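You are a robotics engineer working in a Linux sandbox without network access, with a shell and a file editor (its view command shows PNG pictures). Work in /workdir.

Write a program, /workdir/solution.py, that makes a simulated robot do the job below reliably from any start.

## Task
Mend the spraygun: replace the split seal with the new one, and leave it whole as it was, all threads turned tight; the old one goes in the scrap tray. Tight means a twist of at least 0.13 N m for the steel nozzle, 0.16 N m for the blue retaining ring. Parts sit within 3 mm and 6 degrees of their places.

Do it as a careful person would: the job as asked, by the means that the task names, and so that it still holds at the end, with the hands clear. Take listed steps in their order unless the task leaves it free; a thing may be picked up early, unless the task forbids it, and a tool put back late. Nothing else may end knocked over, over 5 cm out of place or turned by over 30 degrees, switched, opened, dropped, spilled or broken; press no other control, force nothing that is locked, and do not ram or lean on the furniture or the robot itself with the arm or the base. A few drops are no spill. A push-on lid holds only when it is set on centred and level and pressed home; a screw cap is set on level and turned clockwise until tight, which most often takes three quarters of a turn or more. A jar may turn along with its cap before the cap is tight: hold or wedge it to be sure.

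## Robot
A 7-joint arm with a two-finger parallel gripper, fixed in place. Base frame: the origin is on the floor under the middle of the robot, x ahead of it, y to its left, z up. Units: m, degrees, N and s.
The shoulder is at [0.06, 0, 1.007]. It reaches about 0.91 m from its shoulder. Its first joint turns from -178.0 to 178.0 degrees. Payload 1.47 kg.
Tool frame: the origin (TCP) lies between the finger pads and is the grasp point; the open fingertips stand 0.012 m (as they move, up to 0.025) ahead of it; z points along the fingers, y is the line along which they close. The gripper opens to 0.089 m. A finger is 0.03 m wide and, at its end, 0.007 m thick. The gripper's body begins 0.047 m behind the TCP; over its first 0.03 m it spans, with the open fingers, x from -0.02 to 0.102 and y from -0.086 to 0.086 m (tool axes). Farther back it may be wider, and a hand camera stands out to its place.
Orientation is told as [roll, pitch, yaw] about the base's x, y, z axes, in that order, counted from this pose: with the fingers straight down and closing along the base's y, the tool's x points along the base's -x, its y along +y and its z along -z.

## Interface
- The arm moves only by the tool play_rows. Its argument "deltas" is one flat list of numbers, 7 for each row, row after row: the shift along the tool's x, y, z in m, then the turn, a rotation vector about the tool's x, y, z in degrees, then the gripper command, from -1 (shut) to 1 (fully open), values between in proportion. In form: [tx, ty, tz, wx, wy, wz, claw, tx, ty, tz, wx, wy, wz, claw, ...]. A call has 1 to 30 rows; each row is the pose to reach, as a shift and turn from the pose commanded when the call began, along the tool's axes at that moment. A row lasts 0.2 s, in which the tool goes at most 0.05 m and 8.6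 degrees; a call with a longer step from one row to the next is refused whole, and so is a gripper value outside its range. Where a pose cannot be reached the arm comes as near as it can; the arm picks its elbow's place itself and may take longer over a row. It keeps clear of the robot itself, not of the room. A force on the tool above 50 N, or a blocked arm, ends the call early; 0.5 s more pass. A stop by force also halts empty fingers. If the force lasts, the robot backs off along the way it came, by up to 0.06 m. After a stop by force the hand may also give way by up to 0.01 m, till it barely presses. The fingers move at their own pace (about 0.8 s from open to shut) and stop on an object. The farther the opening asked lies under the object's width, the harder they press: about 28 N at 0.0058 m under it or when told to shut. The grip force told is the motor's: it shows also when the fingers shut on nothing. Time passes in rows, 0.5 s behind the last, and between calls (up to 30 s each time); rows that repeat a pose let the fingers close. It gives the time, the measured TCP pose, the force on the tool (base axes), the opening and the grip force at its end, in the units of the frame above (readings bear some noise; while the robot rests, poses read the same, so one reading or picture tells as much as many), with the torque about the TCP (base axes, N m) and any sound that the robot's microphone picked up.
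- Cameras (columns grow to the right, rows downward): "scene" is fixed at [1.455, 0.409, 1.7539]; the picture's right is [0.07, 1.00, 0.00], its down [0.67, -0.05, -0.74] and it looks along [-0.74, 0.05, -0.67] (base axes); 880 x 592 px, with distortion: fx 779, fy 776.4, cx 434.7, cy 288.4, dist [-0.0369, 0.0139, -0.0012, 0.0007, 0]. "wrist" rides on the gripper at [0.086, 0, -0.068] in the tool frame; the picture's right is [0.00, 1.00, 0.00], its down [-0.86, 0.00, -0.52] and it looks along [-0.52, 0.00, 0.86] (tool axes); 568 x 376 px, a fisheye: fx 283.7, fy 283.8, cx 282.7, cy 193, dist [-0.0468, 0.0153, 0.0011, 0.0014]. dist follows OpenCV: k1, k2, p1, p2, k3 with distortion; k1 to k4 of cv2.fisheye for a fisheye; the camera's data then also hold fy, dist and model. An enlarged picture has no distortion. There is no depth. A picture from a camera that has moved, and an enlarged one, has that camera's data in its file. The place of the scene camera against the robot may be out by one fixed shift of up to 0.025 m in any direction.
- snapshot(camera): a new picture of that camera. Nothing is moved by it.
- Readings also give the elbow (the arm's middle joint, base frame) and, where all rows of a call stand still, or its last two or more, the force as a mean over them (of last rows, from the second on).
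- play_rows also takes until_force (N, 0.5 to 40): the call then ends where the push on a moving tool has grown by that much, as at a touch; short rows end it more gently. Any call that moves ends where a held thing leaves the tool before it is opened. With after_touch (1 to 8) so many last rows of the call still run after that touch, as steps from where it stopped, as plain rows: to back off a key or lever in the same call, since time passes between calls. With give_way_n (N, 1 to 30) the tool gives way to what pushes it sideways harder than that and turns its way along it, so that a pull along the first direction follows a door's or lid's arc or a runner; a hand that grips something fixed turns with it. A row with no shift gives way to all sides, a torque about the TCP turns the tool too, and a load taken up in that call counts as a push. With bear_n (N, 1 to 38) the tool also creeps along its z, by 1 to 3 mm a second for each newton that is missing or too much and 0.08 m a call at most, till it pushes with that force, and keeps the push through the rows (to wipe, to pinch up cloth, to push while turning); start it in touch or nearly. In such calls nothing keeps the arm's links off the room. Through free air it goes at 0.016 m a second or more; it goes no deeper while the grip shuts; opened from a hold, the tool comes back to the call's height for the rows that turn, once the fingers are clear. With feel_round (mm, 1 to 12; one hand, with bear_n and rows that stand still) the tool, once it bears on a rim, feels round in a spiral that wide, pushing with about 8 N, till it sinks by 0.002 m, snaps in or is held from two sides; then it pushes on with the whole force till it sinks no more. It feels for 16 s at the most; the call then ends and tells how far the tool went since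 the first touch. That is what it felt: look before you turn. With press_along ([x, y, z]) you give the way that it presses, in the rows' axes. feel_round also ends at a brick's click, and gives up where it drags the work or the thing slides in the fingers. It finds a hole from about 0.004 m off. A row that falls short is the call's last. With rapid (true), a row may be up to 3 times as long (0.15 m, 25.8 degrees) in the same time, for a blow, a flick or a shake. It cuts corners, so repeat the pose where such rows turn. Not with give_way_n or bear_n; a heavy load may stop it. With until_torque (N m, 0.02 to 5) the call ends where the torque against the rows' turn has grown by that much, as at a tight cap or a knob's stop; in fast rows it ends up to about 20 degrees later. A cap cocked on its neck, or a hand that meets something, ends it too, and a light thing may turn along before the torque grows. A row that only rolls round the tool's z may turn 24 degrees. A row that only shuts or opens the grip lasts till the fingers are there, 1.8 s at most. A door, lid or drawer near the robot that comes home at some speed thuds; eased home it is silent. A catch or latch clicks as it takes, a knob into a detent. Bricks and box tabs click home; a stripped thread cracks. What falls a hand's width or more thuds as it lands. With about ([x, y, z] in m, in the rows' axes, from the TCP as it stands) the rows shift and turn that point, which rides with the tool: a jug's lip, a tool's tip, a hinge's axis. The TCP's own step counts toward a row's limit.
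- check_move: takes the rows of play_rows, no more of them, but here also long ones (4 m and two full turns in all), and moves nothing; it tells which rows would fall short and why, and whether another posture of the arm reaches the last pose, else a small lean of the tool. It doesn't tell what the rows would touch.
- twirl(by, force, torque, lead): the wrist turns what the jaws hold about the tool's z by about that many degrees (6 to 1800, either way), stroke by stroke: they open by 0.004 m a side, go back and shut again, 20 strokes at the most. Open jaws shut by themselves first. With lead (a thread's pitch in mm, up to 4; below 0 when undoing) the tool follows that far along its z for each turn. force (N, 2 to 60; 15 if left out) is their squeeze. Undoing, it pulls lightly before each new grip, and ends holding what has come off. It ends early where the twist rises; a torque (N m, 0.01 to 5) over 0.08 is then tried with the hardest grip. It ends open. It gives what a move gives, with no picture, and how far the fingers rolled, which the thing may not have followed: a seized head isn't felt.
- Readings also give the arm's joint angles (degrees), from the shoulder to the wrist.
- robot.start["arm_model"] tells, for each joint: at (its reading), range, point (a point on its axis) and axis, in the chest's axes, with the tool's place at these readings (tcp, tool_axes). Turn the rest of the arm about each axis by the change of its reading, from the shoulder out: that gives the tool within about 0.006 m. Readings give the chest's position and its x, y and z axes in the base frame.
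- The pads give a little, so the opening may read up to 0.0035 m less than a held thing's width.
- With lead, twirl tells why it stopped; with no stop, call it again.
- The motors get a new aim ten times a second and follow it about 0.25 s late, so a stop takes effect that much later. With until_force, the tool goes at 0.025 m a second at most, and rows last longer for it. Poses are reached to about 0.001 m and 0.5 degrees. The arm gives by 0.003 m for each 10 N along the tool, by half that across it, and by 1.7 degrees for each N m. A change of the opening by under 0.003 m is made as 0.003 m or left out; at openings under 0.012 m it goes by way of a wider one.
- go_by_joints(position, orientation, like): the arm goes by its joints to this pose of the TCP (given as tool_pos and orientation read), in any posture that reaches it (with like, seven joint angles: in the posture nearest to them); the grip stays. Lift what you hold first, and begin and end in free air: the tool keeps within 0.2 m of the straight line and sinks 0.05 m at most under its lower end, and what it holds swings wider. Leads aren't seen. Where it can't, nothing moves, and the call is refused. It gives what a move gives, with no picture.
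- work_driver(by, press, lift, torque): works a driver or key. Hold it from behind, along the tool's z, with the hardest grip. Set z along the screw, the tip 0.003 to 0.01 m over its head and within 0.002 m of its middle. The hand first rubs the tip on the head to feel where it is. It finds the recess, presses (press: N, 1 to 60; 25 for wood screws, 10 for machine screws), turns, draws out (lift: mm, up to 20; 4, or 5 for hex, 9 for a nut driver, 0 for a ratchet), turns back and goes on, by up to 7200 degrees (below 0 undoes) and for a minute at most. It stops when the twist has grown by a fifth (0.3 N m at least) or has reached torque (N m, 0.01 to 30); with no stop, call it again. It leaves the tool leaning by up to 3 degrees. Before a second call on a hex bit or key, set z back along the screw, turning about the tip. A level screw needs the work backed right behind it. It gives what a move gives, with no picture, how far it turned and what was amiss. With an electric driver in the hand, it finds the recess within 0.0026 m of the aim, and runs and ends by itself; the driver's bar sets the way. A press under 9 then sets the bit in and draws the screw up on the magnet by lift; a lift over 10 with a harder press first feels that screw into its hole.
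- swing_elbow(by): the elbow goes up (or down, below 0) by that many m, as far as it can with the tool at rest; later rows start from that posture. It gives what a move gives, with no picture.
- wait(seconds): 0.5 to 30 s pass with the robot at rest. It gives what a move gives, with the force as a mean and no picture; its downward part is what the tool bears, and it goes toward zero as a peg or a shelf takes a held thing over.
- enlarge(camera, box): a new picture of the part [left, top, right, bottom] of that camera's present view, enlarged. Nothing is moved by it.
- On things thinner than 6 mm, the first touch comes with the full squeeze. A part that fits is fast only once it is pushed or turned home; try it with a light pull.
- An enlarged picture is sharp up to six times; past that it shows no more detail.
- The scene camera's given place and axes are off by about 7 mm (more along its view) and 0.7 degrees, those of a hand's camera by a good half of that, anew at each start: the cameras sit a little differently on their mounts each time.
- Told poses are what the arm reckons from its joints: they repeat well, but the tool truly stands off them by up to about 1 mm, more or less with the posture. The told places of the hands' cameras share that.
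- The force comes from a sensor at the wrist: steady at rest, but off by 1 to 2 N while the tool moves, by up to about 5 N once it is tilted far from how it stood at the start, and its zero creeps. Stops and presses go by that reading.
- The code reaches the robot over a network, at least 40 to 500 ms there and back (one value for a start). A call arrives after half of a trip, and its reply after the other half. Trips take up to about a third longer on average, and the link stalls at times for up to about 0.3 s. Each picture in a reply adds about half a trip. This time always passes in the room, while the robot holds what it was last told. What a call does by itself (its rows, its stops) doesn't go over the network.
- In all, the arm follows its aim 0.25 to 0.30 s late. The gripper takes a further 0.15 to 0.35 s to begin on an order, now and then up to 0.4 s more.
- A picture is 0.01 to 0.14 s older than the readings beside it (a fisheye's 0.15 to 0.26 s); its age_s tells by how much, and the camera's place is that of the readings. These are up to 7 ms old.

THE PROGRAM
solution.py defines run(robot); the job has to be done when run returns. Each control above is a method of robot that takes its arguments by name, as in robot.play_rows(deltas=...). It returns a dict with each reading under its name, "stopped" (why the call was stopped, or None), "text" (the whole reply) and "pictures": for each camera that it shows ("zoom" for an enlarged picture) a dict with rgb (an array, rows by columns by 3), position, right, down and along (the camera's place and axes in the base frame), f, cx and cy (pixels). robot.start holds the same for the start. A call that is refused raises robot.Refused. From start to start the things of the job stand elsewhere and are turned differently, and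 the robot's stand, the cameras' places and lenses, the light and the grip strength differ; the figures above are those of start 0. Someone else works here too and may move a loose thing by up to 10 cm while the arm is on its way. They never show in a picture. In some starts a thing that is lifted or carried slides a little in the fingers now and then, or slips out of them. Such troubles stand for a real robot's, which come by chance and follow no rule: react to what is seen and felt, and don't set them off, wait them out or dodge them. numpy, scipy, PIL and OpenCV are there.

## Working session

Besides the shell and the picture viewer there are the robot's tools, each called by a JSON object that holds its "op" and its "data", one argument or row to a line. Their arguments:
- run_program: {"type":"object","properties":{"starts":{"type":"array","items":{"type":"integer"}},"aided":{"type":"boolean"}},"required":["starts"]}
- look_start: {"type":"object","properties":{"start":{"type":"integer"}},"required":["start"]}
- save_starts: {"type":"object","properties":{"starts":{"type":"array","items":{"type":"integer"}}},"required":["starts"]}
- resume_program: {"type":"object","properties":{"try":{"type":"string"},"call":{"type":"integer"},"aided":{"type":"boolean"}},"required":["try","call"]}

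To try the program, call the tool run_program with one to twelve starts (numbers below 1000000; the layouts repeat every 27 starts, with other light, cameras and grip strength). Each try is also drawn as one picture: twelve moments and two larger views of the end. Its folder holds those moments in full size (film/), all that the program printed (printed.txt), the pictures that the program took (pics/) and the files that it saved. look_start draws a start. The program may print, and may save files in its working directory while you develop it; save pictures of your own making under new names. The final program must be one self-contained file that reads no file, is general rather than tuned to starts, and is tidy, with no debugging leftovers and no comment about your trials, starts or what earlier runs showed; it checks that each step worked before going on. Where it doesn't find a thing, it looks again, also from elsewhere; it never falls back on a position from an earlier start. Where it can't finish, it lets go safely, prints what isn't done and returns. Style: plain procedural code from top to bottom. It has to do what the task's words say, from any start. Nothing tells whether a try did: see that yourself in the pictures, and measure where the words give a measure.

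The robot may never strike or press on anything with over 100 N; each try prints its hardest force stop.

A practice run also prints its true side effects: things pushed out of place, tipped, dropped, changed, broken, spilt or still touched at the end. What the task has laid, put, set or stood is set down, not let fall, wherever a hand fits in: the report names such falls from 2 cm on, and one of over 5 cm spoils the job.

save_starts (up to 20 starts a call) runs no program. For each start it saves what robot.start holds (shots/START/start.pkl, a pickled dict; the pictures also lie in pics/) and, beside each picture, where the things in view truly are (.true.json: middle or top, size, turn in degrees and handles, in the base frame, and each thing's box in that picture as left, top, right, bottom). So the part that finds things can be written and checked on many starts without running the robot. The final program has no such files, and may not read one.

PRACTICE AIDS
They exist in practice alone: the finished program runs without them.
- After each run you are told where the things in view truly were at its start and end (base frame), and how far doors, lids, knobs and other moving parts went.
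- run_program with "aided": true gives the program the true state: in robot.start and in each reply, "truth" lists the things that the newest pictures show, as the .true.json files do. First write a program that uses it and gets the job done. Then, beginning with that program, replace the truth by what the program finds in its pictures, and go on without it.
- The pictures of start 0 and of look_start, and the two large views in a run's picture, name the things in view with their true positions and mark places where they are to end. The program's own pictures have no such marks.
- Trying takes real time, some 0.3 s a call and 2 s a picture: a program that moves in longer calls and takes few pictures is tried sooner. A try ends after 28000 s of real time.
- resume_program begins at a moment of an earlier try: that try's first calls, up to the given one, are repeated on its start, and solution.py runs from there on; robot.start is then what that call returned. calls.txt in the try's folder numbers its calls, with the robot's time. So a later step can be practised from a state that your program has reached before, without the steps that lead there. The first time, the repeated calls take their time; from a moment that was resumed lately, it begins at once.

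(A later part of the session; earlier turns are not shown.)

```bash
cd /workdir && cat src/p7_survey.py
```

```text
# ---------------------------------------------------------------- finding the gun and what lies round it

def upright(foot):
    return np.r_[foot, 0, 0]


def find_gun(job):
    """Looks down from high up, first where the scene camera shows a likely nose, then all round."""
    hints = [azimuth(place) for place in nose_candidates(make_view(job.robot.start['pictures']['scene']))]
    for direction in hints + [30, 75, -15, -60, 120, -105]:
        outward = turn_about_up(direction)[:, 0]
        job.neutral = direction - 180
        take_reading(job, job.robot.go_by_joints(
            position=(SHOULDER + 0.45 * outward + 0.17 * UP).tolist(), orientation=[0, 0, float(wrapped(job.neutral))],
            like=[float(direction), 0, 0, 90, 0, 90, 0]))
        travel(job, SHOULDER + 0.54 * outward + 0.17 * UP, tool_axes(job.neutral, 25))
        for place in nose_candidates(look(job)):
            view = look_closely(job, place + 0.03 * UP, 0.07)
            pose, quality = locate_alone(view, NOSE, upright(place), 0.02)
            dbg_fit(job, 'nose', view, NOSE, pose, quality, place)  # DBG
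            if quality > 0.5 and nose_scores(view, pose[None, :3])[0] > 0.35:
                job.gun = pose[:3]
                job.neutral += wrapped(azimuth(job.gun) - direction)
                return
    raise Trouble('the spraygun was not found')


def measure_gun(job):
    """Measures the gun's place and the wrist camera's mount from several sides; gives the wide pictures taken."""
    travel(job, within_reach(job.gun + 0.22 * UP), tool_axes(job.neutral))
    wide, close = [], []
    for height, twist in ((0.14, -135), (0.14, -45), (0.14, 45), (0.14, 135), (0.095, 120), (0.095, 0), (0.095, -120)):
        place = within_reach(job.gun + height * UP)
        travel(job, place, tool_axes(job.yaw))
        roll_to(job, job.neutral + twist)
        if height > 0.1:
            wide.append(look(job))
        close.append(look_closely(job, job.gun + 0.033 * UP, 0.045))
        if len(close) == 1:
            job.gun = locate_alone(close[0], NOSE, upright(job.gun), 0.02)[0][:3]
    pose, job.correction, quality = fit_mount(close, NOSE, upright(job.gun), 0.02)
    dbg(job, 'mount', pose, job.correction, quality)  # DBG
    if quality < 0.5:
        raise Trouble('the nose of the gun could not be measured')
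    job.gun = pose[:3]
    ring_top = touch_ring(job)
    pose, job.correction, quality = fit_mount(close, NOSE, upright(np.r_[job.gun[:2], ring_top - 0.033]), 0.0002)
    dbg(job, 'mount', pose, job.correction, quality)  # DBG
    job.gun = pose[:3]
    note_spin(job, [corrected(view, job.correction) for view in close], CAP, home(job, CAP))
    return [corrected(view, job.correction) for view in wide]


def touch_ring(job):
    """The height of the ring's top, felt with the fingertips on both sides of the cap."""
    open_to(job, 0.039)
    level = job.gun[2] + 0.033 + fingertip_reach(job.reading['opening'])
    travel(job, np.r_[job.gun[:2], level + 0.02], tool_axes(job.yaw))
    for _ in range(2):
        if not feel_down(job, level - 0.02, 3.5, 0.001):
            raise Trouble('the ring is not where it was seen')
        touched = job.at[2]
        travel(job, np.r_[job.gun[:2], touched + 0.004])
    return touched - fingertip_reach(job.reading['opening'])


def home(job, part):
    """The part's pose when it sits in its place on the gun."""
    return upright(job.gun + part['seat'] * UP)


def note_spin(job, views, part, pose):
    """Notes how a part with marks is turned; the first time, that is how it belongs on the gun."""
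    if 'repeat' in part:
        name, seen = part['name'], spin_of(views, part, pose)
        known = job.spins.get(name, job.home_spins.setdefault(name, seen))
        job.spins[name] = known + wrapped(seen - known, part['repeat'])
        dbg(job, 'spin', name, job.spins[name], job.home_spins[name])  # DBG


def map_bench(job, views):
    """Maps where the bench is, where it is bare, and where things stand that the job has no name for."""
    ticks = (np.arange(MAP_CELLS) - MAP_CELLS // 2) * CELL
    job.cells = (job.gun + lattice(ticks, ticks, [-RING_OVER_BENCH])).reshape(MAP_CELLS, MAP_CELLS, 3)
    from_gun = np.linalg.norm((job.cells - job.gun)[..., :2], axis=-1)
    for view in views:
        view['bench'] = np.nanmedian(tints(view, job.cells[(from_gun > 0.07) & (from_gun < 0.15)]), 0)
    job.wood = np.median([view['bench'] for view in views], 0)
    wood = np.array([wood_likeness(against_bench(view, job.cells)) for view in views])
    labels, _ = ndimage.label(ndimage.binary_opening(np.nansum(wood, 0) > 0.4 * np.isfinite(wood).sum(0), iterations=2))
    job.bare = labels == 1 + np.bincount(labels[from_gun < 0.15], minlength=2)[1:].argmax()
    hull = cv2.convexHull(np.argwhere(job.bare)[:, ::-1].astype(np.int32))
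    job.bench = cv2.fillConvexPoly(np.zeros(labels.shape, np.uint8), hull, 1) > 0
    job.heading = gun_heading(job, views)
    job.clutter = ndimage.binary_opening(job.bench & ~job.bare, iterations=6)
    job.tray = find_tray(job, views)
    x, y, _ = np.moveaxis((job.cells - job.gun) @ turn_about_up(job.heading), -1, 0)
    named = (x > -0.16) & (x < 0.06) & (np.abs(y) < 0.06)
    if job.tray:
        named |= (np.abs((job.cells - job.tray[0]) @ turn_about_up(job.tray[1]))[..., :2] - TRAY['half']).max(-1) < 0.01
    job.clutter = ndimage.binary_opening(job.clutter & ~named, iterations=8)
    job.bare = job.bench & ~job.clutter
    dbg_map(job)  # DBG


def measure_on_bench(job, part, place, reach=0.008):
    """Looks closely at this place, notes where exactly the part stands, and tells whether it is there."""
    view = look_closely(job, place + 0.5 * part['face'][1] * UP, part['drums'][0][0] + 0.012 + reach)
    in_tray = job.tray and np.linalg.norm(place - job.tray[0]) < 0.05
    pose = upright(np.r_[place[:2], job.cells[0, 0, 2] + (TRAY['floor'] if in_tray else 0)])
    pose = slide(view, part, pose, grid_shifts(np.eye(3)[:2], (reach, reach), (0.0007, 0.0007)), 0.0005)
    pose, quality = fit_pose([view], part, pose, np.diag([0.003, 0.003, 0.0004, 0, 0])[:3])
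    dbg_fit(job, 'bench ' + part['name'], view, part, pose, quality, place)  # DBG
    if quality < 0.5 or not colour_fits(view, part, pose):
        return False
    job.places[part['name']] = pose[:3]
    note_spin(job, [view], part, pose)
    return True


def spot(job, view, part):
    """Tells whether the wide view shows the part on the bench, and notes its place if that is new."""
    scores, cells = part_scores(job, view, part), job.cells.reshape(-1, 3)
    known = job.places.get(part['name'])
    if known is not None and scores[np.linalg.norm((job.cells - known)[..., :2], axis=-1) < 0.005].max(initial=0) > 0.4:
        return True
    if known is not None:
        scores = scores * (np.linalg.norm(job.cells - known, axis=-1) < 0.13)
        scores = scores * (np.linalg.norm((job.cells - job.at)[..., :2], axis=-1) < 0.13)
    return any(measure_on_bench(job, part, cells[i]) for i in peaks(cells, scores.ravel(), 0.35, 0.03))


def look_round(job):
    """Takes a wide picture and brings the places of the loose things in it up to date."""
    view = look(job)
    job.tray = find_tray(job, [view]) or job.tray
    for part in PARTS:
        if part['name'] in job.places:
            spot(job, view, part)


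def lookouts(job):
    """Brings the camera to one view of the bench after another: from over the gun, then leaning out from there."""
    for lean in (0, -22):
        twists = (-135, -45, 45, 135) if job.yaw < job.neutral else (135, 45, -45, -135)
        for twist in twists:
            go_over(job, job.gun, job.neutral + twist)
            axes = tool_axes(job.neutral + twist, lean)
            travel(job, within_reach(job.gun + (0.14 if lean == 0 else 0.19) * UP, axes[:, 2]), axes)
            yield look(job)


def search(job, part):
    """Finds a part that lies somewhere on the bench."""
    job.places.pop(part['name'], None)
    rise(job)
    open_to(job, FULL_OPENING)
    if not spot(job, look(job), part) and not any(spot(job, view, part) for view in lookouts(job)):
        raise Trouble(f"the {part['name']} was not found")


def search_tray(job):
    for view in lookouts(job):
        job.tray = find_tray(job, [view])
        if job.tray:
            return
    raise Trouble('the scrap tray was not found')


def height_on_gun(job, part):
    """Looks at the gun, and gives how far the part sits above its place, or None if it is not the topmost there."""
    if np.linalg.norm((job.aim - job.gun)[:2]) > 0.015:
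        go_over(job, job.gun, np.clip(job.yaw, job.neutral - 150, job.neutral + 150))
    open_to(job, FULL_OPENING)
    travel(job, job.gun + 0.09 * UP, tool_axes(job.yaw))
    pose = home(job, part)
    view = look_closely(job, pose[:3] + part['face'][1] * UP, part['drums'][0][0] + 0.016)
    pose = slide(view, part, pose + [0, 0, 0.007, 0, 0], grid_shifts(np.eye(3), (0.0008, 0.0008, 0.0095), (0.0007,) * 3), 0.0005)
    pose, quality = fit_pose([view], part, pose, np.diag([0.0003, 0.0003, 0.003, 0, 0])[:3])
    dbg_fit(job, 'gun ' + part['name'], view, part, pose, quality, home(job, part)[:3])  # DBG
    if quality < 0.45 or not colour_fits(view, part, pose):
        return None
    note_spin(job, [view], part, pose)
    return pose[2] - home(job, part)[2]


def measure_in_hand(job):
    """Looks at the held part and notes how it sits between the fingers."""
    hold, opening = job.hold, job.reading['opening']
    across, ahead = job.axes[:, 1], unit(np.cross(job.axes[:, 1], -UP))
    tilt = job.axes @ tool_axes(0, hold.lean).T @ UP
    expected = np.r_[job.at + job.axes @ hold.foot, np.cross(UP, tilt)[:2]]
    view = look_closely(job, expected[:3] + 0.7 * hold.part['face'][1] * UP, hold.part['drums'][0][0] + 0.016)
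    fingers = [(job.at + job.axes @ [0, side * (opening / 2 + 0.0095), fingertip_reach(opening) - 0.04], job.axes,
                np.array([0.015, 0.01, 0.04])) for side in (-1, 1)]
    freedom = [np.r_[0.002 * ahead, 0, 0], np.r_[0.002 * UP, 0, 0], np.r_[0.0003 * across, 0, 0], np.r_[0, 0, 0, 0.03 * across[:2]]]
    pose = slide(view, hold.part, expected, grid_shifts([ahead, UP], (0.009, 0.009), (0.0006, 0.0006)), 0.0004, fingers)
    pose, quality = fit_pose([view], hold.part, pose, freedom, fingers)
    dbg_fit(job, 'hand ' + hold.part['name'], view, hold.part, pose, quality, expected[:3], fingers)  # DBG
    dbg(job, '   shift in tool', 1000 * ((pose[:3] - job.at) @ job.axes - hold.foot), 'lean', np.degrees((pose - expected)[3:] @ across[:2]))  # DBG
    if quality > 0.3:
        axis = frame_of(pose)[:, 2] @ job.axes
        hold.foot, hold.lean = (pose[:3] - job.at) @ job.axes, np.degrees(np.arctan2(axis[0], -axis[2]))
```

```bash
cd /workdir && cat src/p8_steps.py src/z_dbg.py lg.sh vt.py build.sh ed.py
```

```text
# ---------------------------------------------------------------- handling the parts

def pick_up(job, part):
    """Takes the part from the bench, wherever it is by now, and lifts it to the travelling height."""
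    name = part['name']
    for _ in range(6):
        if name not in job.places:
            search(job, part)
        planned = job.places[name]
        hold, yaw, opening = plan_grasp(job, part)
        go_over(job, tool_place(hold, planned, yaw), yaw, hold.lean)
        open_to(job, opening)
        look_round(job)
        if not measure_on_bench(job, part, job.places[name]):
            del job.places[name]
            continue
        place = tool_place(hold, job.places[name], yaw)
        if np.linalg.norm(job.places[name] - planned) > 0.004:
            continue
        travel(job, place + 0.055 * UP)
        if not measure_on_bench(job, part, job.places[name]):
            del job.places[name]
            continue
        place = tool_place(hold, job.places[name], yaw)
        travel(job, place + 0.04 * UP, tool_axes(yaw, hold.lean))
        feel_down(job, place[2], 5, 0.004)
        if job.at[2] < place[2] + 0.002 and close_on(job, part):
            del job.places[name]
            job.hold, hold.yaw = hold, job.yaw
            if hold.offset:
                away = -np.sign(hold.offset) * tool_axes(yaw)[:, 0]
                move(job, job.aim + 0.003 * UP + 0.008 * away, step=0.003)
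            rise(job)
            return
        open_to(job, opening)
    raise Trouble(f'the {name} could not be picked up')


def let_go(job, slack):
    """Opens the fingers by so much, and reckons how far the part has been turned in them."""
    part = job.hold.part
    if 'repeat' in part:
        job.spins[part['name']] += job.yaw - job.hold.yaw
    open_to(job, part['width'] + slack)


def set_down(job, foot, yaw, slack):
    """Lowers the held part till it stands, lets go, and draws the fingers clear."""
    part = job.hold.part
    place = tool_place(job.hold, foot, yaw)
    travel(job, place + 0.015 * UP, tool_axes(yaw, job.hold.lean))
    if not feel_down(job, place[2] - 0.012, 3.5, 0.0012):
        raise Trouble(f"the {part['name']} found nothing to stand on")
    let_go(job, slack)
    travel(job, job.aim + 0.055 * UP)
    if not measure_on_bench(job, part, foot):
        search(job, part)


def park(job):
    """Sets the held part down on a place that is still free when seen from over it."""
    foot, yaw, merit = plan_parking(job, job.hold)
    for _ in range(3):
        go_over(job, tool_place(job.hold, foot, yaw), yaw, job.hold.lean)
        look_round(job)
        if parking_merits(job, job.hold, foot[None], [yaw])[0, 0] > merit - 0.012:
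            break
        foot, yaw, merit = plan_parking(job, job.hold)
    set_down(job, foot, yaw, 0.016)


def scrap(job):
    """Sets the held part down in the middle of the tray."""
    for _ in range(4):
        planned, (hold, yaw) = job.tray[0], plan_scrapping(job, job.hold)
        go_over(job, tool_place(hold, planned, yaw), yaw, hold.lean)
        job.tray = find_tray(job, [look(job)])
        if not job.tray:
            search_tray(job)
        if np.linalg.norm(job.tray[0] - planned) < 0.012:
            job.hold = hold
            set_down(job, job.tray[0] + TRAY['floor'] * UP, yaw, 0.009)
            return
    raise Trouble('the scrap tray would not stay in one place')


def in_tray(job, part):
    away = (job.places[part['name']] - job.tray[0]) @ turn_about_up(job.tray[1])
    return (np.abs(away[:2]) < np.array(TRAY['half']) - 0.01).all()


def grip_on_gun(job, part, height):
    """Shuts the fingers, in line with the gun, on the part that sits so far above its place; tells whether it worked."""
    open_to(job, part['width'] + 0.014)
    place = tool_place(hold_for(part), home(job, part)[:3] + height * UP, job.yaw)
    travel(job, np.r_[place[:2], np.clip(job.aim[2], place[2] + 0.002, place[2] + 0.03)], tool_axes(job.yaw))
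    feel_down(job, place[2], 5, 0.004)
    return job.at[2] < place[2] + 0.002 and close_on(job, part)


def twirl(job, **options):
    """Turns what is between the fingers, and gives the reason for its stop, if it stopped."""
    reply = job.robot.twirl(**options)
    take_reading(job, reply)
    dbg(job, 'TWIRL', options, reply['stopped'], reply.get('fingers rolled'), reply.get('strokes'))  # DBG
    return reply['stopped'] or ''


def lift_off(job, part, height):
    """Lifts the gripped part off the gun, and tells whether it came freely."""
    job.hold = hold_for(part)
    job.hold.yaw = job.yaw
    if not move(job, job.aim + (part['clear'] - height) * UP, step=0.005, until_force=15):
        let_go(job, 0.014)
        return False
    rise(job)
    return True


def take_off(job, part, height):
    """Takes the topmost part off the gun, unscrewing it if it has a thread, and tells whether it came."""
    if not grip_on_gun(job, part, height):
        return False
    if 'pitch' in part and 'come off' not in twirl(job, by=-1800, force=60, lead=-part['pitch']):
        return False
    return lift_off(job, part, height)


def remove(job, part):
    """Moves the topmost part of the gun to a free place on the bench, or the old seal to the tray."""
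    name = part['name']
    for attempt in range(8):
        try:
            height = None if name in job.places else height_on_gun(job, part)
            if height is not None:
                if not take_off(job, part, height if attempt else 0.0):
                    continue
            elif not attempt and name not in job.places:
                raise Trouble(f'the {name} is not on the gun')
            else:
                pick_up(job, part)
            measure_in_hand(job)
            if part is OLD_SEAL:
                scrap(job)
            else:
                park(job)
            if part is not OLD_SEAL or in_tray(job, part):
                return
        except Slip:
            dbg(job, 'SLIP', name)  # DBG
    raise Trouble(f'the {name} could not be taken off and put aside')


def yaw_for_spin(job, part):
    """The tool's yaw at which the held part is turned as it was on the gun, or looks so."""
    if 'repeat' not in part:
        return np.clip(job.yaw, job.neutral - 140, job.neutral + 140)
    twist = wrapped(job.hold.yaw + job.home_spins[part['name']] - job.spins[part['name']] - job.neutral)
    return job.neutral + (twist if abs(twist) < 165 else twist - np.sign(twist) * part['repeat'])


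def lower_onto_gun(job, part):
    """Puts the held part on the gun, feels it down to its seat or the start of its thread, and lets go."""
    yaw = yaw_for_spin(job, part)
    go_over(job, job.gun, yaw, job.hold.lean)
    measure_in_hand(job)
    seated = tool_place(job.hold, home(job, part)[:3], yaw)
    travel(job, seated + (part['clear'] + 0.003) * UP, tool_axes(yaw, job.hold.lean))
    travel(job, seated + part['clear'] * UP, tool_axes(yaw, job.hold.lean))
    feel_down(job, seated[2] - 0.004, 6, 0.0015)
    rest = seated[2] + part.get('thread', 0)
    dbg(job, 'LOWERED', part['name'], 1000 * (job.at - seated), 1000 * (job.at[2] - rest))  # DBG
    if job.at[2] > rest + 0.0015:
        play(job, np.zeros((5, 6)), bear_n=9, feel_round=2)
        dbg(job, 'FELT', part['name'], 1000 * (job.at - seated), 1000 * (job.at[2] - rest), job.reading.get('the tool went since the first touch'))  # DBG
    let_go(job, 0.014)


def put_on(job, part):
    """Brings the part from the bench to the gun, and gives how far over its seat it then sits."""
    height = None
    for _ in range(6):
        try:
            if height is None:
                pick_up(job, part)
            elif grip_on_gun(job, part, height):
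                lift_off(job, part, height)
            if job.hold:
                lower_onto_gun(job, part)
        except Slip:
            dbg(job, 'SLIP', part['name'])  # DBG
        height = height_on_gun(job, part)
        if height is not None and height < part.get('thread', 0) + 0.002 and turned_right(job, part, 2.5):
            return height
    raise Trouble(f"the {part['name']} could not be put in its place")


def turned_right(job, part, limit):
    name = part['name']
    return 'repeat' not in part or abs(wrapped(job.spins[name] - job.home_spins[name], part['repeat'])) < limit


def run_down(job, part, height):
    """Spins the part down its thread with a light grip until it is seen to be seated."""
    for _ in range(6):
        grip_on_gun(job, part, height)
        twirl(job, by=1800, force=10, lead=part['pitch'], torque=0.07)
        height = height_on_gun(job, part)
        if height is None:
            break
        if height < 0.0012:
            return
    raise Trouble(f"the {part['name']} would not run down its thread")


def tighten(job, part):
    """Turns the seated part on in small steps with the hardest grip, until the wrist feels it well tight."""
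    best = 0
    for _ in range(4):
        roll_to(job, job.neutral + 90)
        zero = np.mean([job.robot.wait(seconds=0.5)['moment'][2] for _ in range(4)])
        if grip_on_gun(job, part, 0):
            twists = [0, 0]
            for step in [0.5, 1, 1, 2] + [3] * 30:
                play(job, np.array([[0, 0, 0, 0, 0, step]]))
                twists.append(job.reading['moment'][2] - zero)
                best = max(best, np.mean(twists[-3:]))
                if best > 1.5 * part['least_twist'] or twists[-1] > 2.5 * part['least_twist']:
                    best = max(best, np.mean(twists[-2:]))
                    break
            dbg(job, 'TWIST', part['name'], best, np.round(twists[2:], 2).tolist())  # DBG
        height = height_on_gun(job, part)
        if best > 1.25 * part['least_twist']:
            break
    if best < part['least_twist'] or height is None or height > 0.002:
        raise Trouble(f"the {part['name']} did not come tight (twist {best:.2f} N m)")


def check_tray(job):
    """Looks that the old seal still lies in the tray, and puts it back there if not."""
    hold, yaw = plan_scrapping(job, hold_for(OLD_SEAL))
    go_over(job, tool_place(hold, job.tray[0], yaw), yaw, hold.lean)
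    look_round(job)
    if not measure_on_bench(job, OLD_SEAL, job.places[OLD_SEAL['name']]):
        search_tray(job)
        search(job, OLD_SEAL)
    if not in_tray(job, OLD_SEAL):
        remove(job, OLD_SEAL)


# ---------------------------------------------------------------- the job

def begin(robot):
    """What is known before the first move."""
    job = SimpleNamespace(robot=robot, aim=np.zeros(3), aim_axes=np.eye(3), neutral=0.0, claw=1.0, hold=None,
                          correction=np.zeros(6), gun=None, wood=None, tray=None, places={}, spins={}, home_spins={})
    take_reading(job, robot.start)
    lens = make_view(robot.start['pictures']['wrist'])
    job.lens = dict(lens, told_axes=job.axes.T @ lens['told_axes'], told_place=(lens['told_place'] - job.at) @ job.axes)
    return job


def draw_back(job):
    """Sets down whatever is still held, opens the hand and takes it up out of the way."""
    try:
        if job.hold:
            park(job)
    except (Trouble, Slip, job.robot.Refused):
        if job.hold and feel_down(job, job.cells[0, 0, 2], 3.5, 0.003):
            let_go(job, 0.009)
    if job.gun is not None and not job.hold:
        if job.claw < 0 and job.reading['gripper_force'] > 5:
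            open_to(job, job.reading['opening'] + 0.009)
        move(job, within_reach(np.r_[job.aim[:2], max(job.aim[2], job.gun[2] + TRAVEL_HEIGHT)], job.aim_axes[:, 2]))
        move(job, within_reach(job.gun + 0.22 * UP), tool_axes(job.yaw))


def run(robot):
    job = begin(robot)
    coming_off, going_on = (RING, CAP, NOZZLE, BAFFLE, OLD_SEAL), (NEW_SEAL, BAFFLE, NOZZLE, CAP, RING)
    to_do = ([f"take off the {part['name']}" for part in coming_off] + [f"fit the {part['name']}" for part in going_on]
             + ['check the air cap and the scrap tray'])
    try:
        find_gun(job)
        map_bench(job, measure_gun(job))
        dbg(job, 'gun', job.gun, job.heading, job.home_spins, job.tray)  # DBG
        search(job, NEW_SEAL)
        if not job.tray:
            search_tray(job)
        for part in coming_off:
            remove(job, part)
            to_do.pop(0)
        dbg_map(job)  # DBG
        for part in going_on:
            height = put_on(job, part)
            if 'pitch' in part:
                run_down(job, part, height)
                tighten(job, part)
            to_do.pop(0)
        if height_on_gun(job, CAP) is None or not turned_right(job, CAP, 5):
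            raise Trouble('the air cap does not sit as it did')
        check_tray(job)
        print('The spraygun has its new seal and is whole and tight again; the old seal is in the scrap tray.')
    except (Trouble, robot.Refused) as trouble:
        print(f"Stopped: {trouble}. Not done: {', '.join(to_do)}.")
    draw_back(job)


# ---- development helpers
import sys, time, pickle
np.set_printoptions(precision=4, suppress=True, linewidth=200)
DBG = SimpleNamespace(n=0, truth={})
def dbg(job, *a):
    a = [f"{x.part['name']} lean {x.lean:.1f} off {x.offset} foot {x.foot}" if isinstance(x, SimpleNamespace) else round(float(x), 4) if isinstance(x, float) else x for x in a]
    with open('log.txt', 'a') as f: print(f"[{getattr(job.robot, '_n', 0)}]", *a, file=f)
def dbg_reading(job, r):
    fr = sys._getframe(2); names = []
    while fr and len(names) < 4 and fr.f_code.co_name != 'run':
        if fr.f_code.co_name not in ('play', 'move'): names.append(fr.f_code.co_name)
        fr = fr.f_back
    extra = {k: r[k] for k in r if k not in ('stopped','text','clock','tool_pos','orientation','force','moment','opening','gripper_force','joint angles','elbow',"joints allow a turn about the tool's z of",'chest position','chest axes','truth','pictures','arm_model','mean force') and 'stopped' not in k}
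    dbg(job, '  .', '<'.join(names), f"t={r['clock']} p={r['tool_pos']} o={r['orientation']} F={r['force']} M={r['moment'][2]} w={r['opening']} g={r['gripper_force']} j7={r['joint angles'][6]}", (r['stopped'] or '')[:70], extra or '')
    dbg_truth(job, r)
def dbg_truth(job, r):
    for t in r.get('truth', []):
        if 'centre' in t:
            row = (t['centre'], t.get('yaw'), t.get('tilt'))
            if DBG.truth.get(t['name']) != row and 'shorts' not in t['name']: dbg(job, '      T', t['name'], *row, t.get('foot_top_z'))
            DBG.truth[t['name']] = row
def dbg_fit(job, tag, view, shape, pose, quality, expected, blocks=()):
    like = likeness(against_bench(view, placed(pose, circle(*shape['face'], 32))), shape['tint'] or NEW_SEAL['tint']).mean() if 'bench' in view and 'face' in shape else nose_scores(view, pose[None, :3])[0]
    seen = np.nanmedian(against_bench(view, placed(pose, circle(*shape['face'], 32))), 0).round(2) if 'bench' in view and 'face' in shape else ''
    dbg(job, 'FIT', tag, pose, 'd', (1000 * (pose[:3] - expected)).round(1), 'q', round(quality, 2), 'like', round(float(like), 2), seen)
    im = view['rgb'][:, :, ::-1].copy()
    for u, v in project(view, placed(pose, outline(shape, pose, view, blocks)[0])): cv2.circle(im, (int(u * 16), int(v * 16)), 18, (0, 0, 255), -1, cv2.LINE_AA, 4)
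    cv2.imwrite(f"fit_{getattr(job.robot, '_n', 0):03d}_{tag.replace(' ', '_')}.jpg", im)
def dbg_map(job):
    h = height_map(job)
    im = np.zeros(h.shape + (3,), np.uint8); im[job.bench] = (60, 110, 160); im[h > 0] = (255, 255, 255); im[job.clutter] = (0, 0, 200)
    for n, p in job.places.items(): i, j = cell_of(job, p); cv2.putText(im, n[:3], (int(j), int(i)), 0, 0.35, (0, 255, 0))
    i, j = cell_of(job, job.gun + 0.3 * unit(SHOULDER - job.gun)); cv2.circle(im, (int(j), int(i)), 4, (255, 0, 0), -1)
    cv2.imwrite('map.png', im)
    pickle.dump({k: v for k, v in vars(job).items() if k not in ('robot', 'lens', 'reading', 'cells', 'hold')}, open('job.pkl', 'wb'))
#!/bin/bash
# short log of a run: ./lg.sh rundir [from to]  (with from/to: all lines of these calls)
if [ -n "$2" ]; then awk -F'[][]' -v a=$2 -v b=$3 '$2>=a&&$2<=b' runs/$1/log.txt | sed -e 's/<[a-z_<]* t=/ t=/' -e 's/ g=[0-9.]* j7/ j7/' -e 's/ 0\.     0\.    \]/]/' | cut -c1-${4:-170}
else grep -v '  \. \|      T ' runs/$1/log.txt | sed -e 's/ 0\.     0\.    \]/]/' | cut -c1-150; fi
import json,glob,os
for f in sorted(glob.glob('/workdir/src/p*.py')): exec(compile(open(f).read(),f,'exec'))
from mont import mont
def load(f,corr=None):
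    j=json.load(open(f[:-4]+'.json')); j['rgb']=cv2.imread(f)[:,:,::-1].copy(); return make_view(j,corr)
def draw(view,shape,pose,blocks=(),im=None,col=(0,0,255)):
    im=view['rgb'][:,:,::-1].copy() if im is None else im
    p,t=outline(shape,pose,view,blocks)
    for u,v in project(view,placed(pose,p)): cv2.circle(im,(int(u*16),int(v*16)),20,col,-1,cv2.LINE_AA,4)
    return im
def picture_of(d,n):
    "file of the picture taken in the call that the log numbers n"
    calls=[(int(l.split()[0])+1,l.split()[3]) for l in open(d+'/calls.txt')]
    kind=dict(calls)[n]; k=[c for c,x in calls if x==kind].index(n)
    return sorted(glob.glob(d+'/pics/*_zoom.png'))[k] if kind=='enlarge' else sorted(glob.glob(d+'/pics/*_wrist.png'))[k+1]
#!/bin/bash
cd /workdir
python3 - "$1" <<'P'
import glob,sys
s='\n\n'.join(open(f).read() for f in sorted(glob.glob('src/p*.py')))
if sys.argv[1]=='final': s=''.join(l for l in s.splitlines(True) if not l.rstrip().endswith('# DBG'))
else: s+=open('src/z_dbg.py').read()
open('solution.py','w').write(s); compile(s,'solution.py','exec'); print(len(s.splitlines()),'lines')
P
def sub(f,*pairs):
    f='/workdir/src/'+f; s=open(f).read()
    for a,b in zip(pairs[::2],pairs[1::2]):
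        assert s.count(a)>=1,('missing',a[:70])
        s=s.replace(a,b)
    open(f,'w').write(s)
def setdef(f,name,text):
    "replace the top-level function name by text"
    import re
    f='/workdir/src/'+f; s=open(f).read()
    m=re.search(r'^def %s\(.*?(?=^\S|\Z)'%name,s,re.S|re.M)
    # the match above stops at the next top-level line
    start=s.index('def %s('%name) if s.startswith('def %s('%name) else s.index('\ndef %s('%name)+1
    m=re.compile(r'\n(?=[^\s)])').search(s,start)
    end=m.start()+1 if m else len(s)
    open(f,'w').write(s[:start]+(text.strip('\n')+('\n\n\n' if m else '\n') if text.strip() else '')+s[end:])
```

```bash
cd /workdir && ./lg.sh 018_start34 | head -70
```

```text
[5] FIT nose [0.2969 0.519  0.8639] d [ 3.7 -2.7 10.8] q 0.89 like 1.0 
[31] mount [0.2984 0.5225 0.8658] [-0.0002 -0.0034 -0.003   0.0015  0.0045 -0.0108] 0.8319
[37] mount [0.2984 0.5225 0.8667] [-0.0002 -0.0029 -0.0038  0.0015  0.0043 -0.0105] 0.8328
[37] spin air cap 135.5 135.5
[37] gun [0.2984 0.5225 0.8667] 316.0 {'air cap': np.float64(135.5)} (array([0.2948, 0.3429, 0.7397]), 158.19859313964844)
[41] FIT bench new seal [0.1887 0.5661 0.7395] d [-4.7  3.6 -0.3] q 0.84 like 1.0 [-0.71 -0.21  0.1 ]
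[44] FIT gun retaining ring [0.2983 0.5228 0.8666] d [-0.1  0.3 -0.1] q 0.73 like 0.66 [-0.39  0.49 -0.56]
[50] TWIRL {'by': -1800, 'force': 60, 'lead': -1.5} None -851.0 6
[53] FIT gun retaining ring [0.2984 0.5229 0.8699] d [-0.   0.4  3.2] q 0.78 like 0.66 [-0.37  0.52 -0.67]
[59] TWIRL {'by': -1800, 'force': 60, 'lead': -1.5} it has come off its thread and is still held -360.0 3
[62] FIT hand retaining ring [ 0.2973  0.518   0.9368  0.0141 -0.0091] d [-1.3 -4.5 -8.8] q 0.25 like 0.56 [-0.27  0.44 -0.82]
[62]    shift in tool [4.709  0.0972 8.7903] lean -0.9156
[62] parking [0.1784 0.4625 0.7397] 35.4667 0.1505
[71] FIT bench retaining ring [0.1814 0.4653 0.7398] d [3.  2.8 0.1] q 1.0 like 1.0 [-0.49  0.64 -0.53]
[77] FIT gun air cap [0.2991 0.5226 0.8933] d [0.7 0.2 0.5] q 0.89 like 0.77 [ 0.05 -0.28 -0.5 ]
[77] spin air cap 81.0 135.5
[85] FIT hand air cap [0.2993 0.5227 0.9428 0.0003 0.0025] d [0.9 0.2 0.2] q 0.9 like 0.46 [ 0.04 -0.18 -0.79]
[85]    shift in tool [-0.8412 -0.3635 -0.2236] lean 0.1078
[85] parking [0.4184 0.4525 0.7397] 15.4667 0.1505
[87] SLIP air cap
[92] FIT gun air cap [0.2975 0.522  0.8892] d [-0.9 -0.5 -3.6] q 0.25 like 0.0 [-0.02  0.03  0.02]
[96] FIT bench air cap [0.4392 0.3976 0.7402] d [ 8.3 -2.3  0.5] q 0.9 like 0.91 [ 0.06 -0.37 -0.  ]
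[96] spin air cap 49.0 135.5
[96] grasp 0.0062 air cap lean 0.0 off 0 foot [0.     0.     0.0323] -32.0333 0.048
[101] FIT bench air cap [0.4372 0.396  0.7407] d [-1.9 -1.6  0.5] q 0.93 like 0.95 [ 0.02 -0.4   0.18]
[101] spin air cap 48.5 135.5
[103] FIT bench air cap [0.437  0.3961 0.7408] d [-0.3  0.1  0. ] q 0.91 like 0.95 [ 0.03 -0.39  0.17]
[103] spin air cap 49.0 135.5
[106] grasp 0.0068 air cap lean 0.0 off 0 foot [0.     0.     0.0323] -32.0333 0.048
[111] FIT bench air cap [0.4399 0.4004 0.7409] d [3.  4.2 0.1] q 0.91 like 0.96 [ 0.03 -0.41  0.15]
[111] spin air cap 51.0 135.5
[111] grasp 0.0067 air cap lean 0.0 off 0 foot [0.     0.     0.0323] -32.0333 0.048
[115] FIT bench air cap [0.4402 0.4001 0.7408] d [ 0.2 -0.2 -0.1] q 0.92 like 0.96 [ 0.03 -0.4   0.17]
[115] spin air cap 51.0 135.5
[117] FIT bench air cap [0.4401 0.4003 0.7409] d [-0.1  0.2  0.1] q 0.92 like 0.96 [ 0.04 -0.39  0.14]
[117] spin air cap 51.0 135.5
[120] grasp 0.0067 air cap lean 0.0 off 0 foot [0.     0.     0.0323] -32.0333 0.048
[125] FIT bench air cap [0.4433 0.4048 0.7407] d [ 3.3  4.5 -0.2] q 0.93 like 0.97 [ 0.03 -0.4   0.14]
[125] spin air cap 53.5 135.5
[125] grasp 0.0069 air cap lean 0.0 off 0 foot [0.     0.     0.0323] -32.0333 0.048
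[129] FIT bench air cap [0.4434 0.4047 0.7408] d [ 0.  -0.1  0.1] q 0.9 like 0.98 [ 0.03 -0.4   0.12]
[129] spin air cap 53.5 135.5
[131] FIT bench air cap [0.4432 0.4049 0.741 ] d [-0.1  0.2  0.2] q 0.93 like 0.94 [ 0.04 -0.38  0.11]
[131] spin air cap 53.5 135.5
[134] grasp 0.0069 air cap lean 0.0 off 0 foot [0.     0.     0.0323] -32.0333 0.048
[139] FIT bench air cap [0.4467 0.4099 0.7408] d [ 3.5  5.  -0.2] q 0.88 like 0.94 [ 0.03 -0.4   0.1 ]
[139] spin air cap 57.5 135.5
```

```bash
cd /workdir && ./lg.sh 018_start53 | head -70
```

```text
[5] FIT nose [0.2745 0.5907 0.8644] d [ 1.  -5.2  2.7] q 0.86 like 1.0 
[31] mount [0.2704 0.5899 0.8645] [-0.0004 -0.0001  0.0009 -0.008  -0.0131  0.0123] 0.8326
[37] mount [0.2704 0.5899 0.8673] [-0.0005  0.0013 -0.0015 -0.0079 -0.0128  0.0118] 0.833
[37] spin air cap 89.5 89.5
[37] gun [0.2704 0.5899 0.8673] 90.0 {'air cap': np.float64(89.5)} (array([0.4058, 0.5767, 0.7403]), 122.0053825378418)
[41] FIT bench new seal [0.1898 0.5501 0.7401] d [-3.   0.2 -0.2] q 1.0 like 1.0 [-0.61 -0.18  0.14]
[44] FIT gun retaining ring [0.27   0.5902 0.8673] d [-0.4  0.3 -0.1] q 0.76 like 0.66 [-0.44  0.54 -0.26]
[50] TWIRL {'by': -1800, 'force': 60, 'lead': -1.5} None -831.0 6
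[53] FIT gun retaining ring [0.2704 0.5903 0.8706] d [0.  0.3 3.2] q 0.78 like 0.69 [-0.41  0.5  -0.21]
[59] TWIRL {'by': -1800, 'force': 60, 'lead': -1.5} it has come off its thread and is still held -550.0 4
[62] FIT hand retaining ring [ 0.2696  0.5909  0.9445  0.0058 -0.0039] d [-0.3  0.6 -1.4] q 0.99 like 1.0 [-0.44  0.59 -0.44]
[62]    shift in tool [-0.4827  0.4702  1.4351] lean -0.584
[62] parking [0.1204 0.4899 0.7403] 0.0404 0.1431
[70] FIT bench retaining ring [0.1208 0.49   0.7406] d [0.4 0.1 0.3] q 0.96 like 1.0 [-0.53  0.61 -0.14]
[76] FIT gun air cap [0.2696 0.5904 0.8937] d [-0.8  0.5  0.4] q 0.92 like 0.79 [ 0.08 -0.4  -0.31]
[76] spin air cap 89.0 89.5
[84] FIT hand air cap [ 0.2692  0.5906  0.9434  0.0017 -0.006 ] d [-0.9  0.4  0.3] q 0.93 like 0.78 [ 0.1  -0.36 -0.42]
[84]    shift in tool [ 0.9399  0.4329 -0.2625] lean -0.5448
[84] parking [0.1704 0.6699 0.7403] -79.9596 0.1447
[89] SLIP air cap
[95] FIT gun air cap [0.2717 0.5904 0.8901] d [ 1.4  0.5 -3.2] q 0.33 like 0.0 [-0.13  0.18  0.04]
[99] FIT bench air cap [0.0949 0.7012 0.7402] d [-5.4  6.2 -0.1] q 0.37 like 0.84 [ 0.03 -0.32 -0.2 ]
[104] FIT bench air cap [0.0931 0.703  0.7403] d [-7.3  5.6 -0. ] q 0.45 like 0.5 [ 0.02 -0.23 -0.07]
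[115] FIT bench air cap [0.0956 0.7009 0.7404] d [-2.3  3.4  0.1] q 0.51 like 1.0 [ 0.02 -0.33 -0.23]
[115] spin air cap 92.0 89.5
[115] grasp -0.0054 air cap lean -16.0 off -0.008 foot [-0.0056  0.      0.0342] -199.9596 0.048
[121] FIT bench air cap [0.0918 0.698  0.7401] d [-3.7 -2.8 -0.3] q 0.48 like 0.75 [ 0.03 -0.33 -0.1 ]
[124] FIT bench air cap [0.0922 0.6977 0.7403] d [-5.6  2.7 -0.1] q 0.5 like 0.76 [ 0.03 -0.34 -0.12]
[124] spin air cap 50.0 89.5
[124] grasp -0.0143 air cap lean -16.0 off -0.008 foot [-0.0056  0.      0.0342] -199.9596 0.048
[128] FIT bench air cap [0.0924 0.702  0.7403] d [0.2 4.4 0. ] q 0.47 like 0.72 [ 0.04 -0.33 -0.14]
[131] FIT bench air cap [0.0922 0.6983 0.7402] d [-5.6  3.4 -0.1] q 0.49 like 0.75 [ 0.03 -0.33 -0.12]
[137] FIT bench air cap [0.0973 0.702  0.7399] d [-5.6  7.1 -0.4] q 0.52 like 1.0 [ 0.03 -0.32 -0.2 ]
[137] spin air cap 111.0 89.5
[137] grasp -0.0054 air cap lean -16.0 off -0.008 foot [-0.0056  0.      0.0342] -199.9596 0.048
[143] FIT bench air cap [0.0924 0.7005 0.7401] d [-4.9 -1.5  0.1] q 0.49 like 0.78 [ 0.04 -0.33 -0.15]
[146] FIT bench air cap [0.0923 0.7005 0.7404] d [-5.6  5.5  0.1] q 0.44 like 0.78 [ 0.03 -0.33 -0.13]
[152] FIT bench air cap [0.0951 0.6996 0.7401] d [-7.8  4.7 -0.2] q 0.47 like 0.94 [ 0.03 -0.33 -0.2 ]
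[158] FIT bench air cap [0.0957 0.7004 0.7401] d [-2.2  2.9 -0.2] q 0.47 like 0.99 [ 0.03 -0.33 -0.24]
[169] FIT bench air cap [0.0929 0.7029 0.7405] d [-7.4  5.4  0.1] q 0.45 like 0.5 [ 0.02 -0.17 -0.09]
[183] FIT bench air cap [0.0975 0.6994 0.7403] d [-7.9  6.9 -0. ] q 0.38 like 0.98 [ 0.03 -0.33 -0.22]
[189] FIT bench air cap [0.0965 0.7014 0.7401] d [-6.4  6.4 -0.2] q 0.48 like 1.0 [ 0.02 -0.34 -0.2 ]
```

```bash
cd /workdir && ls runs/018_start34 | grep -v fit_ ; cat runs/018_start34/printed.txt | tail -5; ./lg.sh 018_start34 77 112 200
```

```text
calls.txt
film
film.png
job.pkl
log.txt
map.png
pics
printed.txt
solution.py
Stopped: the air cap could not be picked up. Not done: take off the air cap, take off the nozzle, take off the baffle, take off the old seal, fit the new seal, fit the baffle, fit the nozzle, fit the air cap, fit the retaining ring, check the air cap and the scrap tray.
[77]       T black air baffle [0.297, 0.523, 0.888] -45.0 0 [0.883, 0.893]
[77]       T split seal [0.297, 0.523, 0.879] -45.0 0 [0.875, 0.883]
[77] FIT gun air cap [0.2991 0.5226 0.8933] d [0.7 0.2 0.5] q 0.89 like 0.77 [ 0.05 -0.28 -0.5 ]
[77] spin air cap 81.0 135.5
[78]   . open_to t=210.1 p=[0.2988, 0.5226, 0.9571] o=[0.2, 0.2, 35.4] F=[0.2, -0.1, -0.3] M=0.0 w=0.0456 j7=-135.4  
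[79]   . travel t=211.2 p=[0.2991, 0.5226, 0.955] o=[0.2, 0.2, 35.4] F=[0.0, 0.1, -0.1] M=0.0 w=0.0456 j7=-135.3  
[80]   . feel_down t=213.7 p=[0.2989, 0.5224, 0.925] o=[0.2, 0.2, 35.4] F=[0.0, 0.2, -0.1] M=0.0 w=0.0456 j7=-134.3  
[81]   . close_on t=215.3 p=[0.298, 0.5224, 0.9252] o=[0.1, 0.0, 35.4] F=[0.0, 0.2, 0.0] M=0.0 w=0.0308 j7=-134.1  
[81]       T brass air cap [0.298, 0.523, 0.911] -99.0 0 [0.893, 0.929]
[82]   . close_on t=216.4 p=[0.298, 0.5224, 0.9252] o=[0.1, 0.0, 35.4] F=[0.3, 0.0, 0.1] M=0.0 w=0.0308 j7=-134.1  
[83]   . lift_off t=218.5 p=[0.2984, 0.5228, 0.9509] o=[0.1, 0.0, 35.4] F=[0.2, -0.1, -0.8] M=-0.01 w=0.0308 j7=-135.0  
[83]       T brass air cap [0.298, 0.524, 0.937] -99.0 0 [0.919, 0.955]
[84]   . travel t=219.7 p=[0.2984, 0.5225, 0.9748] o=[0.1, 0.0, 35.4] F=[0.3, -0.1, -1.2] M=0.0 w=0.0308 j7=-135.7  
[84]       T brass air cap [0.298, 0.523, 0.96] -99.0 0 [0.942, 0.979]
[85] FIT hand air cap [0.2993 0.5227 0.9428 0.0003 0.0025] d [0.9 0.2 0.2] q 0.9 like 0.46 [ 0.04 -0.18 -0.79]
[85]    shift in tool [-0.8412 -0.3635 -0.2236] lean 0.1078
[85] parking [0.4184 0.4525 0.7397] 15.4667 0.1505
[86]   . roll_to t=221.6 p=[0.2986, 0.5224, 0.9752] o=[0.0, 0.0, 15.4] F=[0.1, -0.1, -0.9] M=0.0 w=0.0308 j7=-117.0  
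[86]       T brass air cap [0.299, 0.523, 0.961] -119.0 0 [0.943, 0.979]
[87]   . travel t=223.6 p=[0.4181, 0.4527, 0.9746] o=[0.1, 0.1, 15.4] F=[0.0, -0.1, -0.1] M=0.0 w=0.0 j7=-131.6 stopped in row 6: the held thing left the tool; the commanded pose is  {'heard': 'thud'}
[87]       T brass air cap [0.436, 0.397, 0.758] -133.0 0 [0.74, 0.776]
[87]       T leaflet [0.566, 0.139, 0.873] -38.0 0 [0.74, 1.005]
[87] SLIP air cap
[88]   . travel t=225.5 p=[0.2982, 0.5226, 0.9748] o=[0.0, 0.0, 15.4] F=[0.1, 0.1, -0.2] M=0.0 w=0.0 j7=-117.0  
[89]   . travel t=226.6 p=[0.2984, 0.5224, 0.9748] o=[0.0, 0.0, 15.4] F=[0.3, -0.2, -0.1] M=0.0 w=0.0 j7=-117.1  
[90]   . open_to t=228.6 p=[0.2984, 0.5224, 0.9748] o=[0.0, 0.0, 15.5] F=[0.4, 0.0, -0.2] M=0.0 w=0.0888 j7=-117.1  
[91]   . travel t=229.7 p=[0.2985, 0.5221, 0.9563] o=[0.0, 0.0, 15.4] F=[0.0, 0.1, 0.2] M=0.0 w=0.0888 j7=-116.6  
[92] FIT gun air cap [0.2975 0.522  0.8892] d [-0.9 -0.5 -3.6] q 0.25 like 0.0 [-0.02  0.03  0.02]
[93]   . travel t=231.2 p=[0.2979, 0.5224, 0.9748] o=[0.1, 0.0, 15.5] F=[0.0, 0.1, 0.0] M=0.0 w=0.0888 j7=-117.1  
[94]   . open_to t=232.2 p=[0.2982, 0.5221, 0.9747] o=[0.0, 0.0, 15.5] F=[0.0, 0.0, -0.1] M=0.0 w=0.0888 j7=-117.1  
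[96] FIT bench air cap [0.4392 0.3976 0.7402] d [ 8.3 -2.3  0.5] q 0.9 like 0.91 [ 0.06 -0.37 -0.  ]
[96] spin air cap 49.0 135.5
[96] grasp 0.0062 air cap lean 0.0 off 0 foot [0.     0.     0.0323] -32.0333 0.048
[97]   . roll_to t=235.4 p=[0.2983, 0.5224, 0.9747] o=[0.0, 0.0, -32.0] F=[0.2, -0.2, 0.1] M=-0.01 w=0.0888 j7=-72.3  
[98]   . travel t=237.8 p=[0.4397, 0.398, 0.9747] o=[0.0, 0.1, -31.9] F=[-0.1, 0.2, -0.1] M=0.0 w=0.0888 j7=-94.3  
[99]   . open_to t=239.5 p=[0.4395, 0.3979, 0.9746] o=[0.0, 0.1, -31.9] F=[-0.2, 0.1, -0.3] M=0.0 w=0.0481 j7=-94.3  
[101] FIT bench air cap [0.4372 0.396  0.7407] d [-1.9 -1.6  0.5] q 0.93 like 0.95 [ 0.02 -0.4   0.18]
[101] spin air cap 48.5 135.5
[102]   . travel t=242.3 p=[0.4372, 0.3954, 0.8274] o=[0.0, 0.1, -31.9] F=[0.1, -0.1, 0.0] M=0.0 w=0.0481 j7=-89.2  
[103] FIT bench air cap [0.437  0.3961 0.7408] d [-0.3  0.1  0. ] q 0.91 like 0.95 [ 0.03 -0.39  0.17]
[103] spin air cap 49.0 135.5
[104]   . travel t=243.8 p=[0.4367, 0.3958, 0.8132] o=[0.0, 0.1, -31.9] F=[0.0, 0.0, 0.1] M=0.0 w=0.0481 j7=-88.3  
[105]   . feel_down t=247.5 p=[0.4457, 0.405, 0.8089] o=[2.3, -0.9, -32.2] F=[0.0, -0.1, -0.4] M=-0.01 w=0.0481 j7=-86.7 stopped in row 11: the arm was blocked (forearm on something outside); {'the fo
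[105]       T brass air cap [0.439, 0.401, 0.758] -130.0 0 [0.74, 0.776]
[105]       T leaflet [0.567, 0.139, 0.873] -38.0 0 [0.74, 1.005]
[106]   . open_to t=248.4 p=[0.4456, 0.405, 0.8089] o=[2.3, -0.9, -32.2] F=[0.2, 0.0, -0.4] M=-0.01 w=0.0481 j7=-86.7  {'hardest press of base, trunk or arm so far': '58 N', 'stops so far': 1}
[106] grasp 0.0068 air cap lean 0.0 off 0 foot [0.     0.     0.0323] -32.0333 0.048
[107]   . travel t=251.5 p=[0.4453, 0.4051, 0.9751] o=[2.3, -0.9, -32.2] F=[-0.1, 0.1, -0.2] M=-0.01 w=0.0481 j7=-93.4  {'hardest press of base, trunk or arm so far': '58 N', 'stops so far': 1}
[108]   . travel t=252.6 p=[0.4371, 0.396, 0.975] o=[0.0, 0.1, -32.2] F=[0.3, 0.1, 0.1] M=-0.01 w=0.0481 j7=-94.1  {'hardest press of base, trunk or arm so far': '58 N', 'stops so far': 1}
[109]   . open_to t=253.5 p=[0.4372, 0.3961, 0.9749] o=[0.0, 0.1, -32.2] F=[0.2, -0.1, 0.1] M=0.0 w=0.0481 j7=-94.1  {'hardest press of base, trunk or arm so far': '58 N', 'stops so far': 1}
[111] FIT bench air cap [0.4399 0.4004 0.7409] d [3.  4.2 0.1] q 0.91 like 0.96 [ 0.03 -0.41  0.15]
[111] spin air cap 51.0 135.5
[111] grasp 0.0067 air cap lean 0.0 off 0 foot [0.     0.     0.0323] -32.0333 0.048
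[112]   . travel t=256.3 p=[0.4401, 0.4002, 0.9747] o=[0.0, 0.1, -32.2] F=[-0.1, 0.0, -0.3] M=0.0 w=0.0481 j7=-93.7  {'hardest press of base, trunk or arm so far': '58 N', 'stops so far': 1}
```

```bash
cd /workdir && ./lg.sh 018_start53 84 100 200
```

```text
[84] FIT hand air cap [ 0.2692  0.5906  0.9434  0.0017 -0.006 ] d [-0.9  0.4  0.3] q 0.93 like 0.78 [ 0.1  -0.36 -0.42]
[84]    shift in tool [ 0.9399  0.4329 -0.2625] lean -0.5448
[84] parking [0.1704 0.6699 0.7403] -79.9596 0.1447
[85]   . roll_to t=246.7 p=[0.2706, 0.5906, 0.9757] o=[0.0, 0.3, -80.0] F=[-0.1, 0.0, -0.5] M=-0.01 w=0.0318 j7=-22.0  
[85]       T brass air cap [0.271, 0.591, 0.961] 10.0 0 [0.943, 0.979]
[86]   . travel t=248.7 p=[0.1695, 0.6681, 0.9738] o=[0.0, 0.3, -79.9] F=[0.5, -0.2, -0.9] M=-0.01 w=0.0318 j7=-12.9  
[86]       T brass air cap [0.17, 0.669, 0.959] 10.0 0 [0.941, 0.977]
[86]       T leaflet [0.316, 1.054, 0.873] 92.0 0 [0.74, 1.005]
[87]   . travel t=249.9 p=[0.1704, 0.6686, 0.9762] o=[0.0, 0.3, -79.9] F=[-0.1, 0.2, -0.7] M=-0.02 w=0.0318 j7=-13.1  
[87]       T brass air cap [0.171, 0.669, 0.961] 10.0 0 [0.943, 0.979]
[89]   . travel t=252.8 p=[0.1706, 0.6693, 0.788] o=[0.2, 0.7, -79.9] F=[-0.1, 0.0, 0.1] M=-0.02 w=0.0 j7=-9.4 stopped in row 8: the held thing left the tool; the commanded pose is  
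[89]       T brass air cap [0.1, 0.688, 0.757] 120.0 99 [0.727, 0.786]
[89] SLIP air cap
[90]   . travel t=255.2 p=[0.1704, 0.669, 0.9753] o=[0.3, 0.7, -79.9] F=[0.1, 0.2, 0.4] M=-0.02 w=0.0 j7=-12.9  
[90]       T brass air cap [0.094, 0.696, 0.757] 110.0 98 [0.73, 0.784]
[91]   . travel t=257.2 p=[0.2702, 0.59, 0.9755] o=[0.0, 0.1, -79.8] F=[-0.2, 0.1, 0.1] M=-0.02 w=0.0 j7=-22.3  
[92]   . travel t=258.4 p=[0.2702, 0.5901, 0.9755] o=[0.0, 0.0, -79.8] F=[-0.2, 0.2, 0.2] M=-0.03 w=0.0 j7=-22.2  
[93]   . open_to t=260.4 p=[0.2702, 0.5901, 0.9755] o=[0.0, 0.0, -79.8] F=[-0.2, 0.1, 0.2] M=-0.02 w=0.0889 j7=-22.2  
[94]   . travel t=261.6 p=[0.2707, 0.5898, 0.957] o=[0.0, 0.0, -79.8] F=[0.2, 0.3, 0.3] M=-0.02 w=0.0889 j7=-22.0  
[95] FIT gun air cap [0.2717 0.5904 0.8901] d [ 1.4  0.5 -3.2] q 0.33 like 0.0 [-0.13  0.18  0.04]
[96]   . travel t=263.3 p=[0.2703, 0.5905, 0.9751] o=[0.0, 0.0, -79.8] F=[0.0, 0.1, 0.5] M=-0.02 w=0.0889 j7=-22.2  
[97]   . open_to t=264.3 p=[0.2704, 0.5905, 0.9751] o=[0.0, 0.0, -79.8] F=[0.1, 0.0, 0.4] M=-0.03 w=0.0889 j7=-22.2  
[99] FIT bench air cap [0.0949 0.7012 0.7402] d [-5.4  6.2 -0.1] q 0.37 like 0.84 [ 0.03 -0.32 -0.2 ]
[100]   . roll_to<go_over<lookouts<<genexpr> t=267.4 p=[0.2704, 0.5901, 0.975] o=[0.0, -0.1, 25.0] F=[0.0, 0.1, 0.1] M=-0.02 w=0.0889 j7=-121.3  
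```

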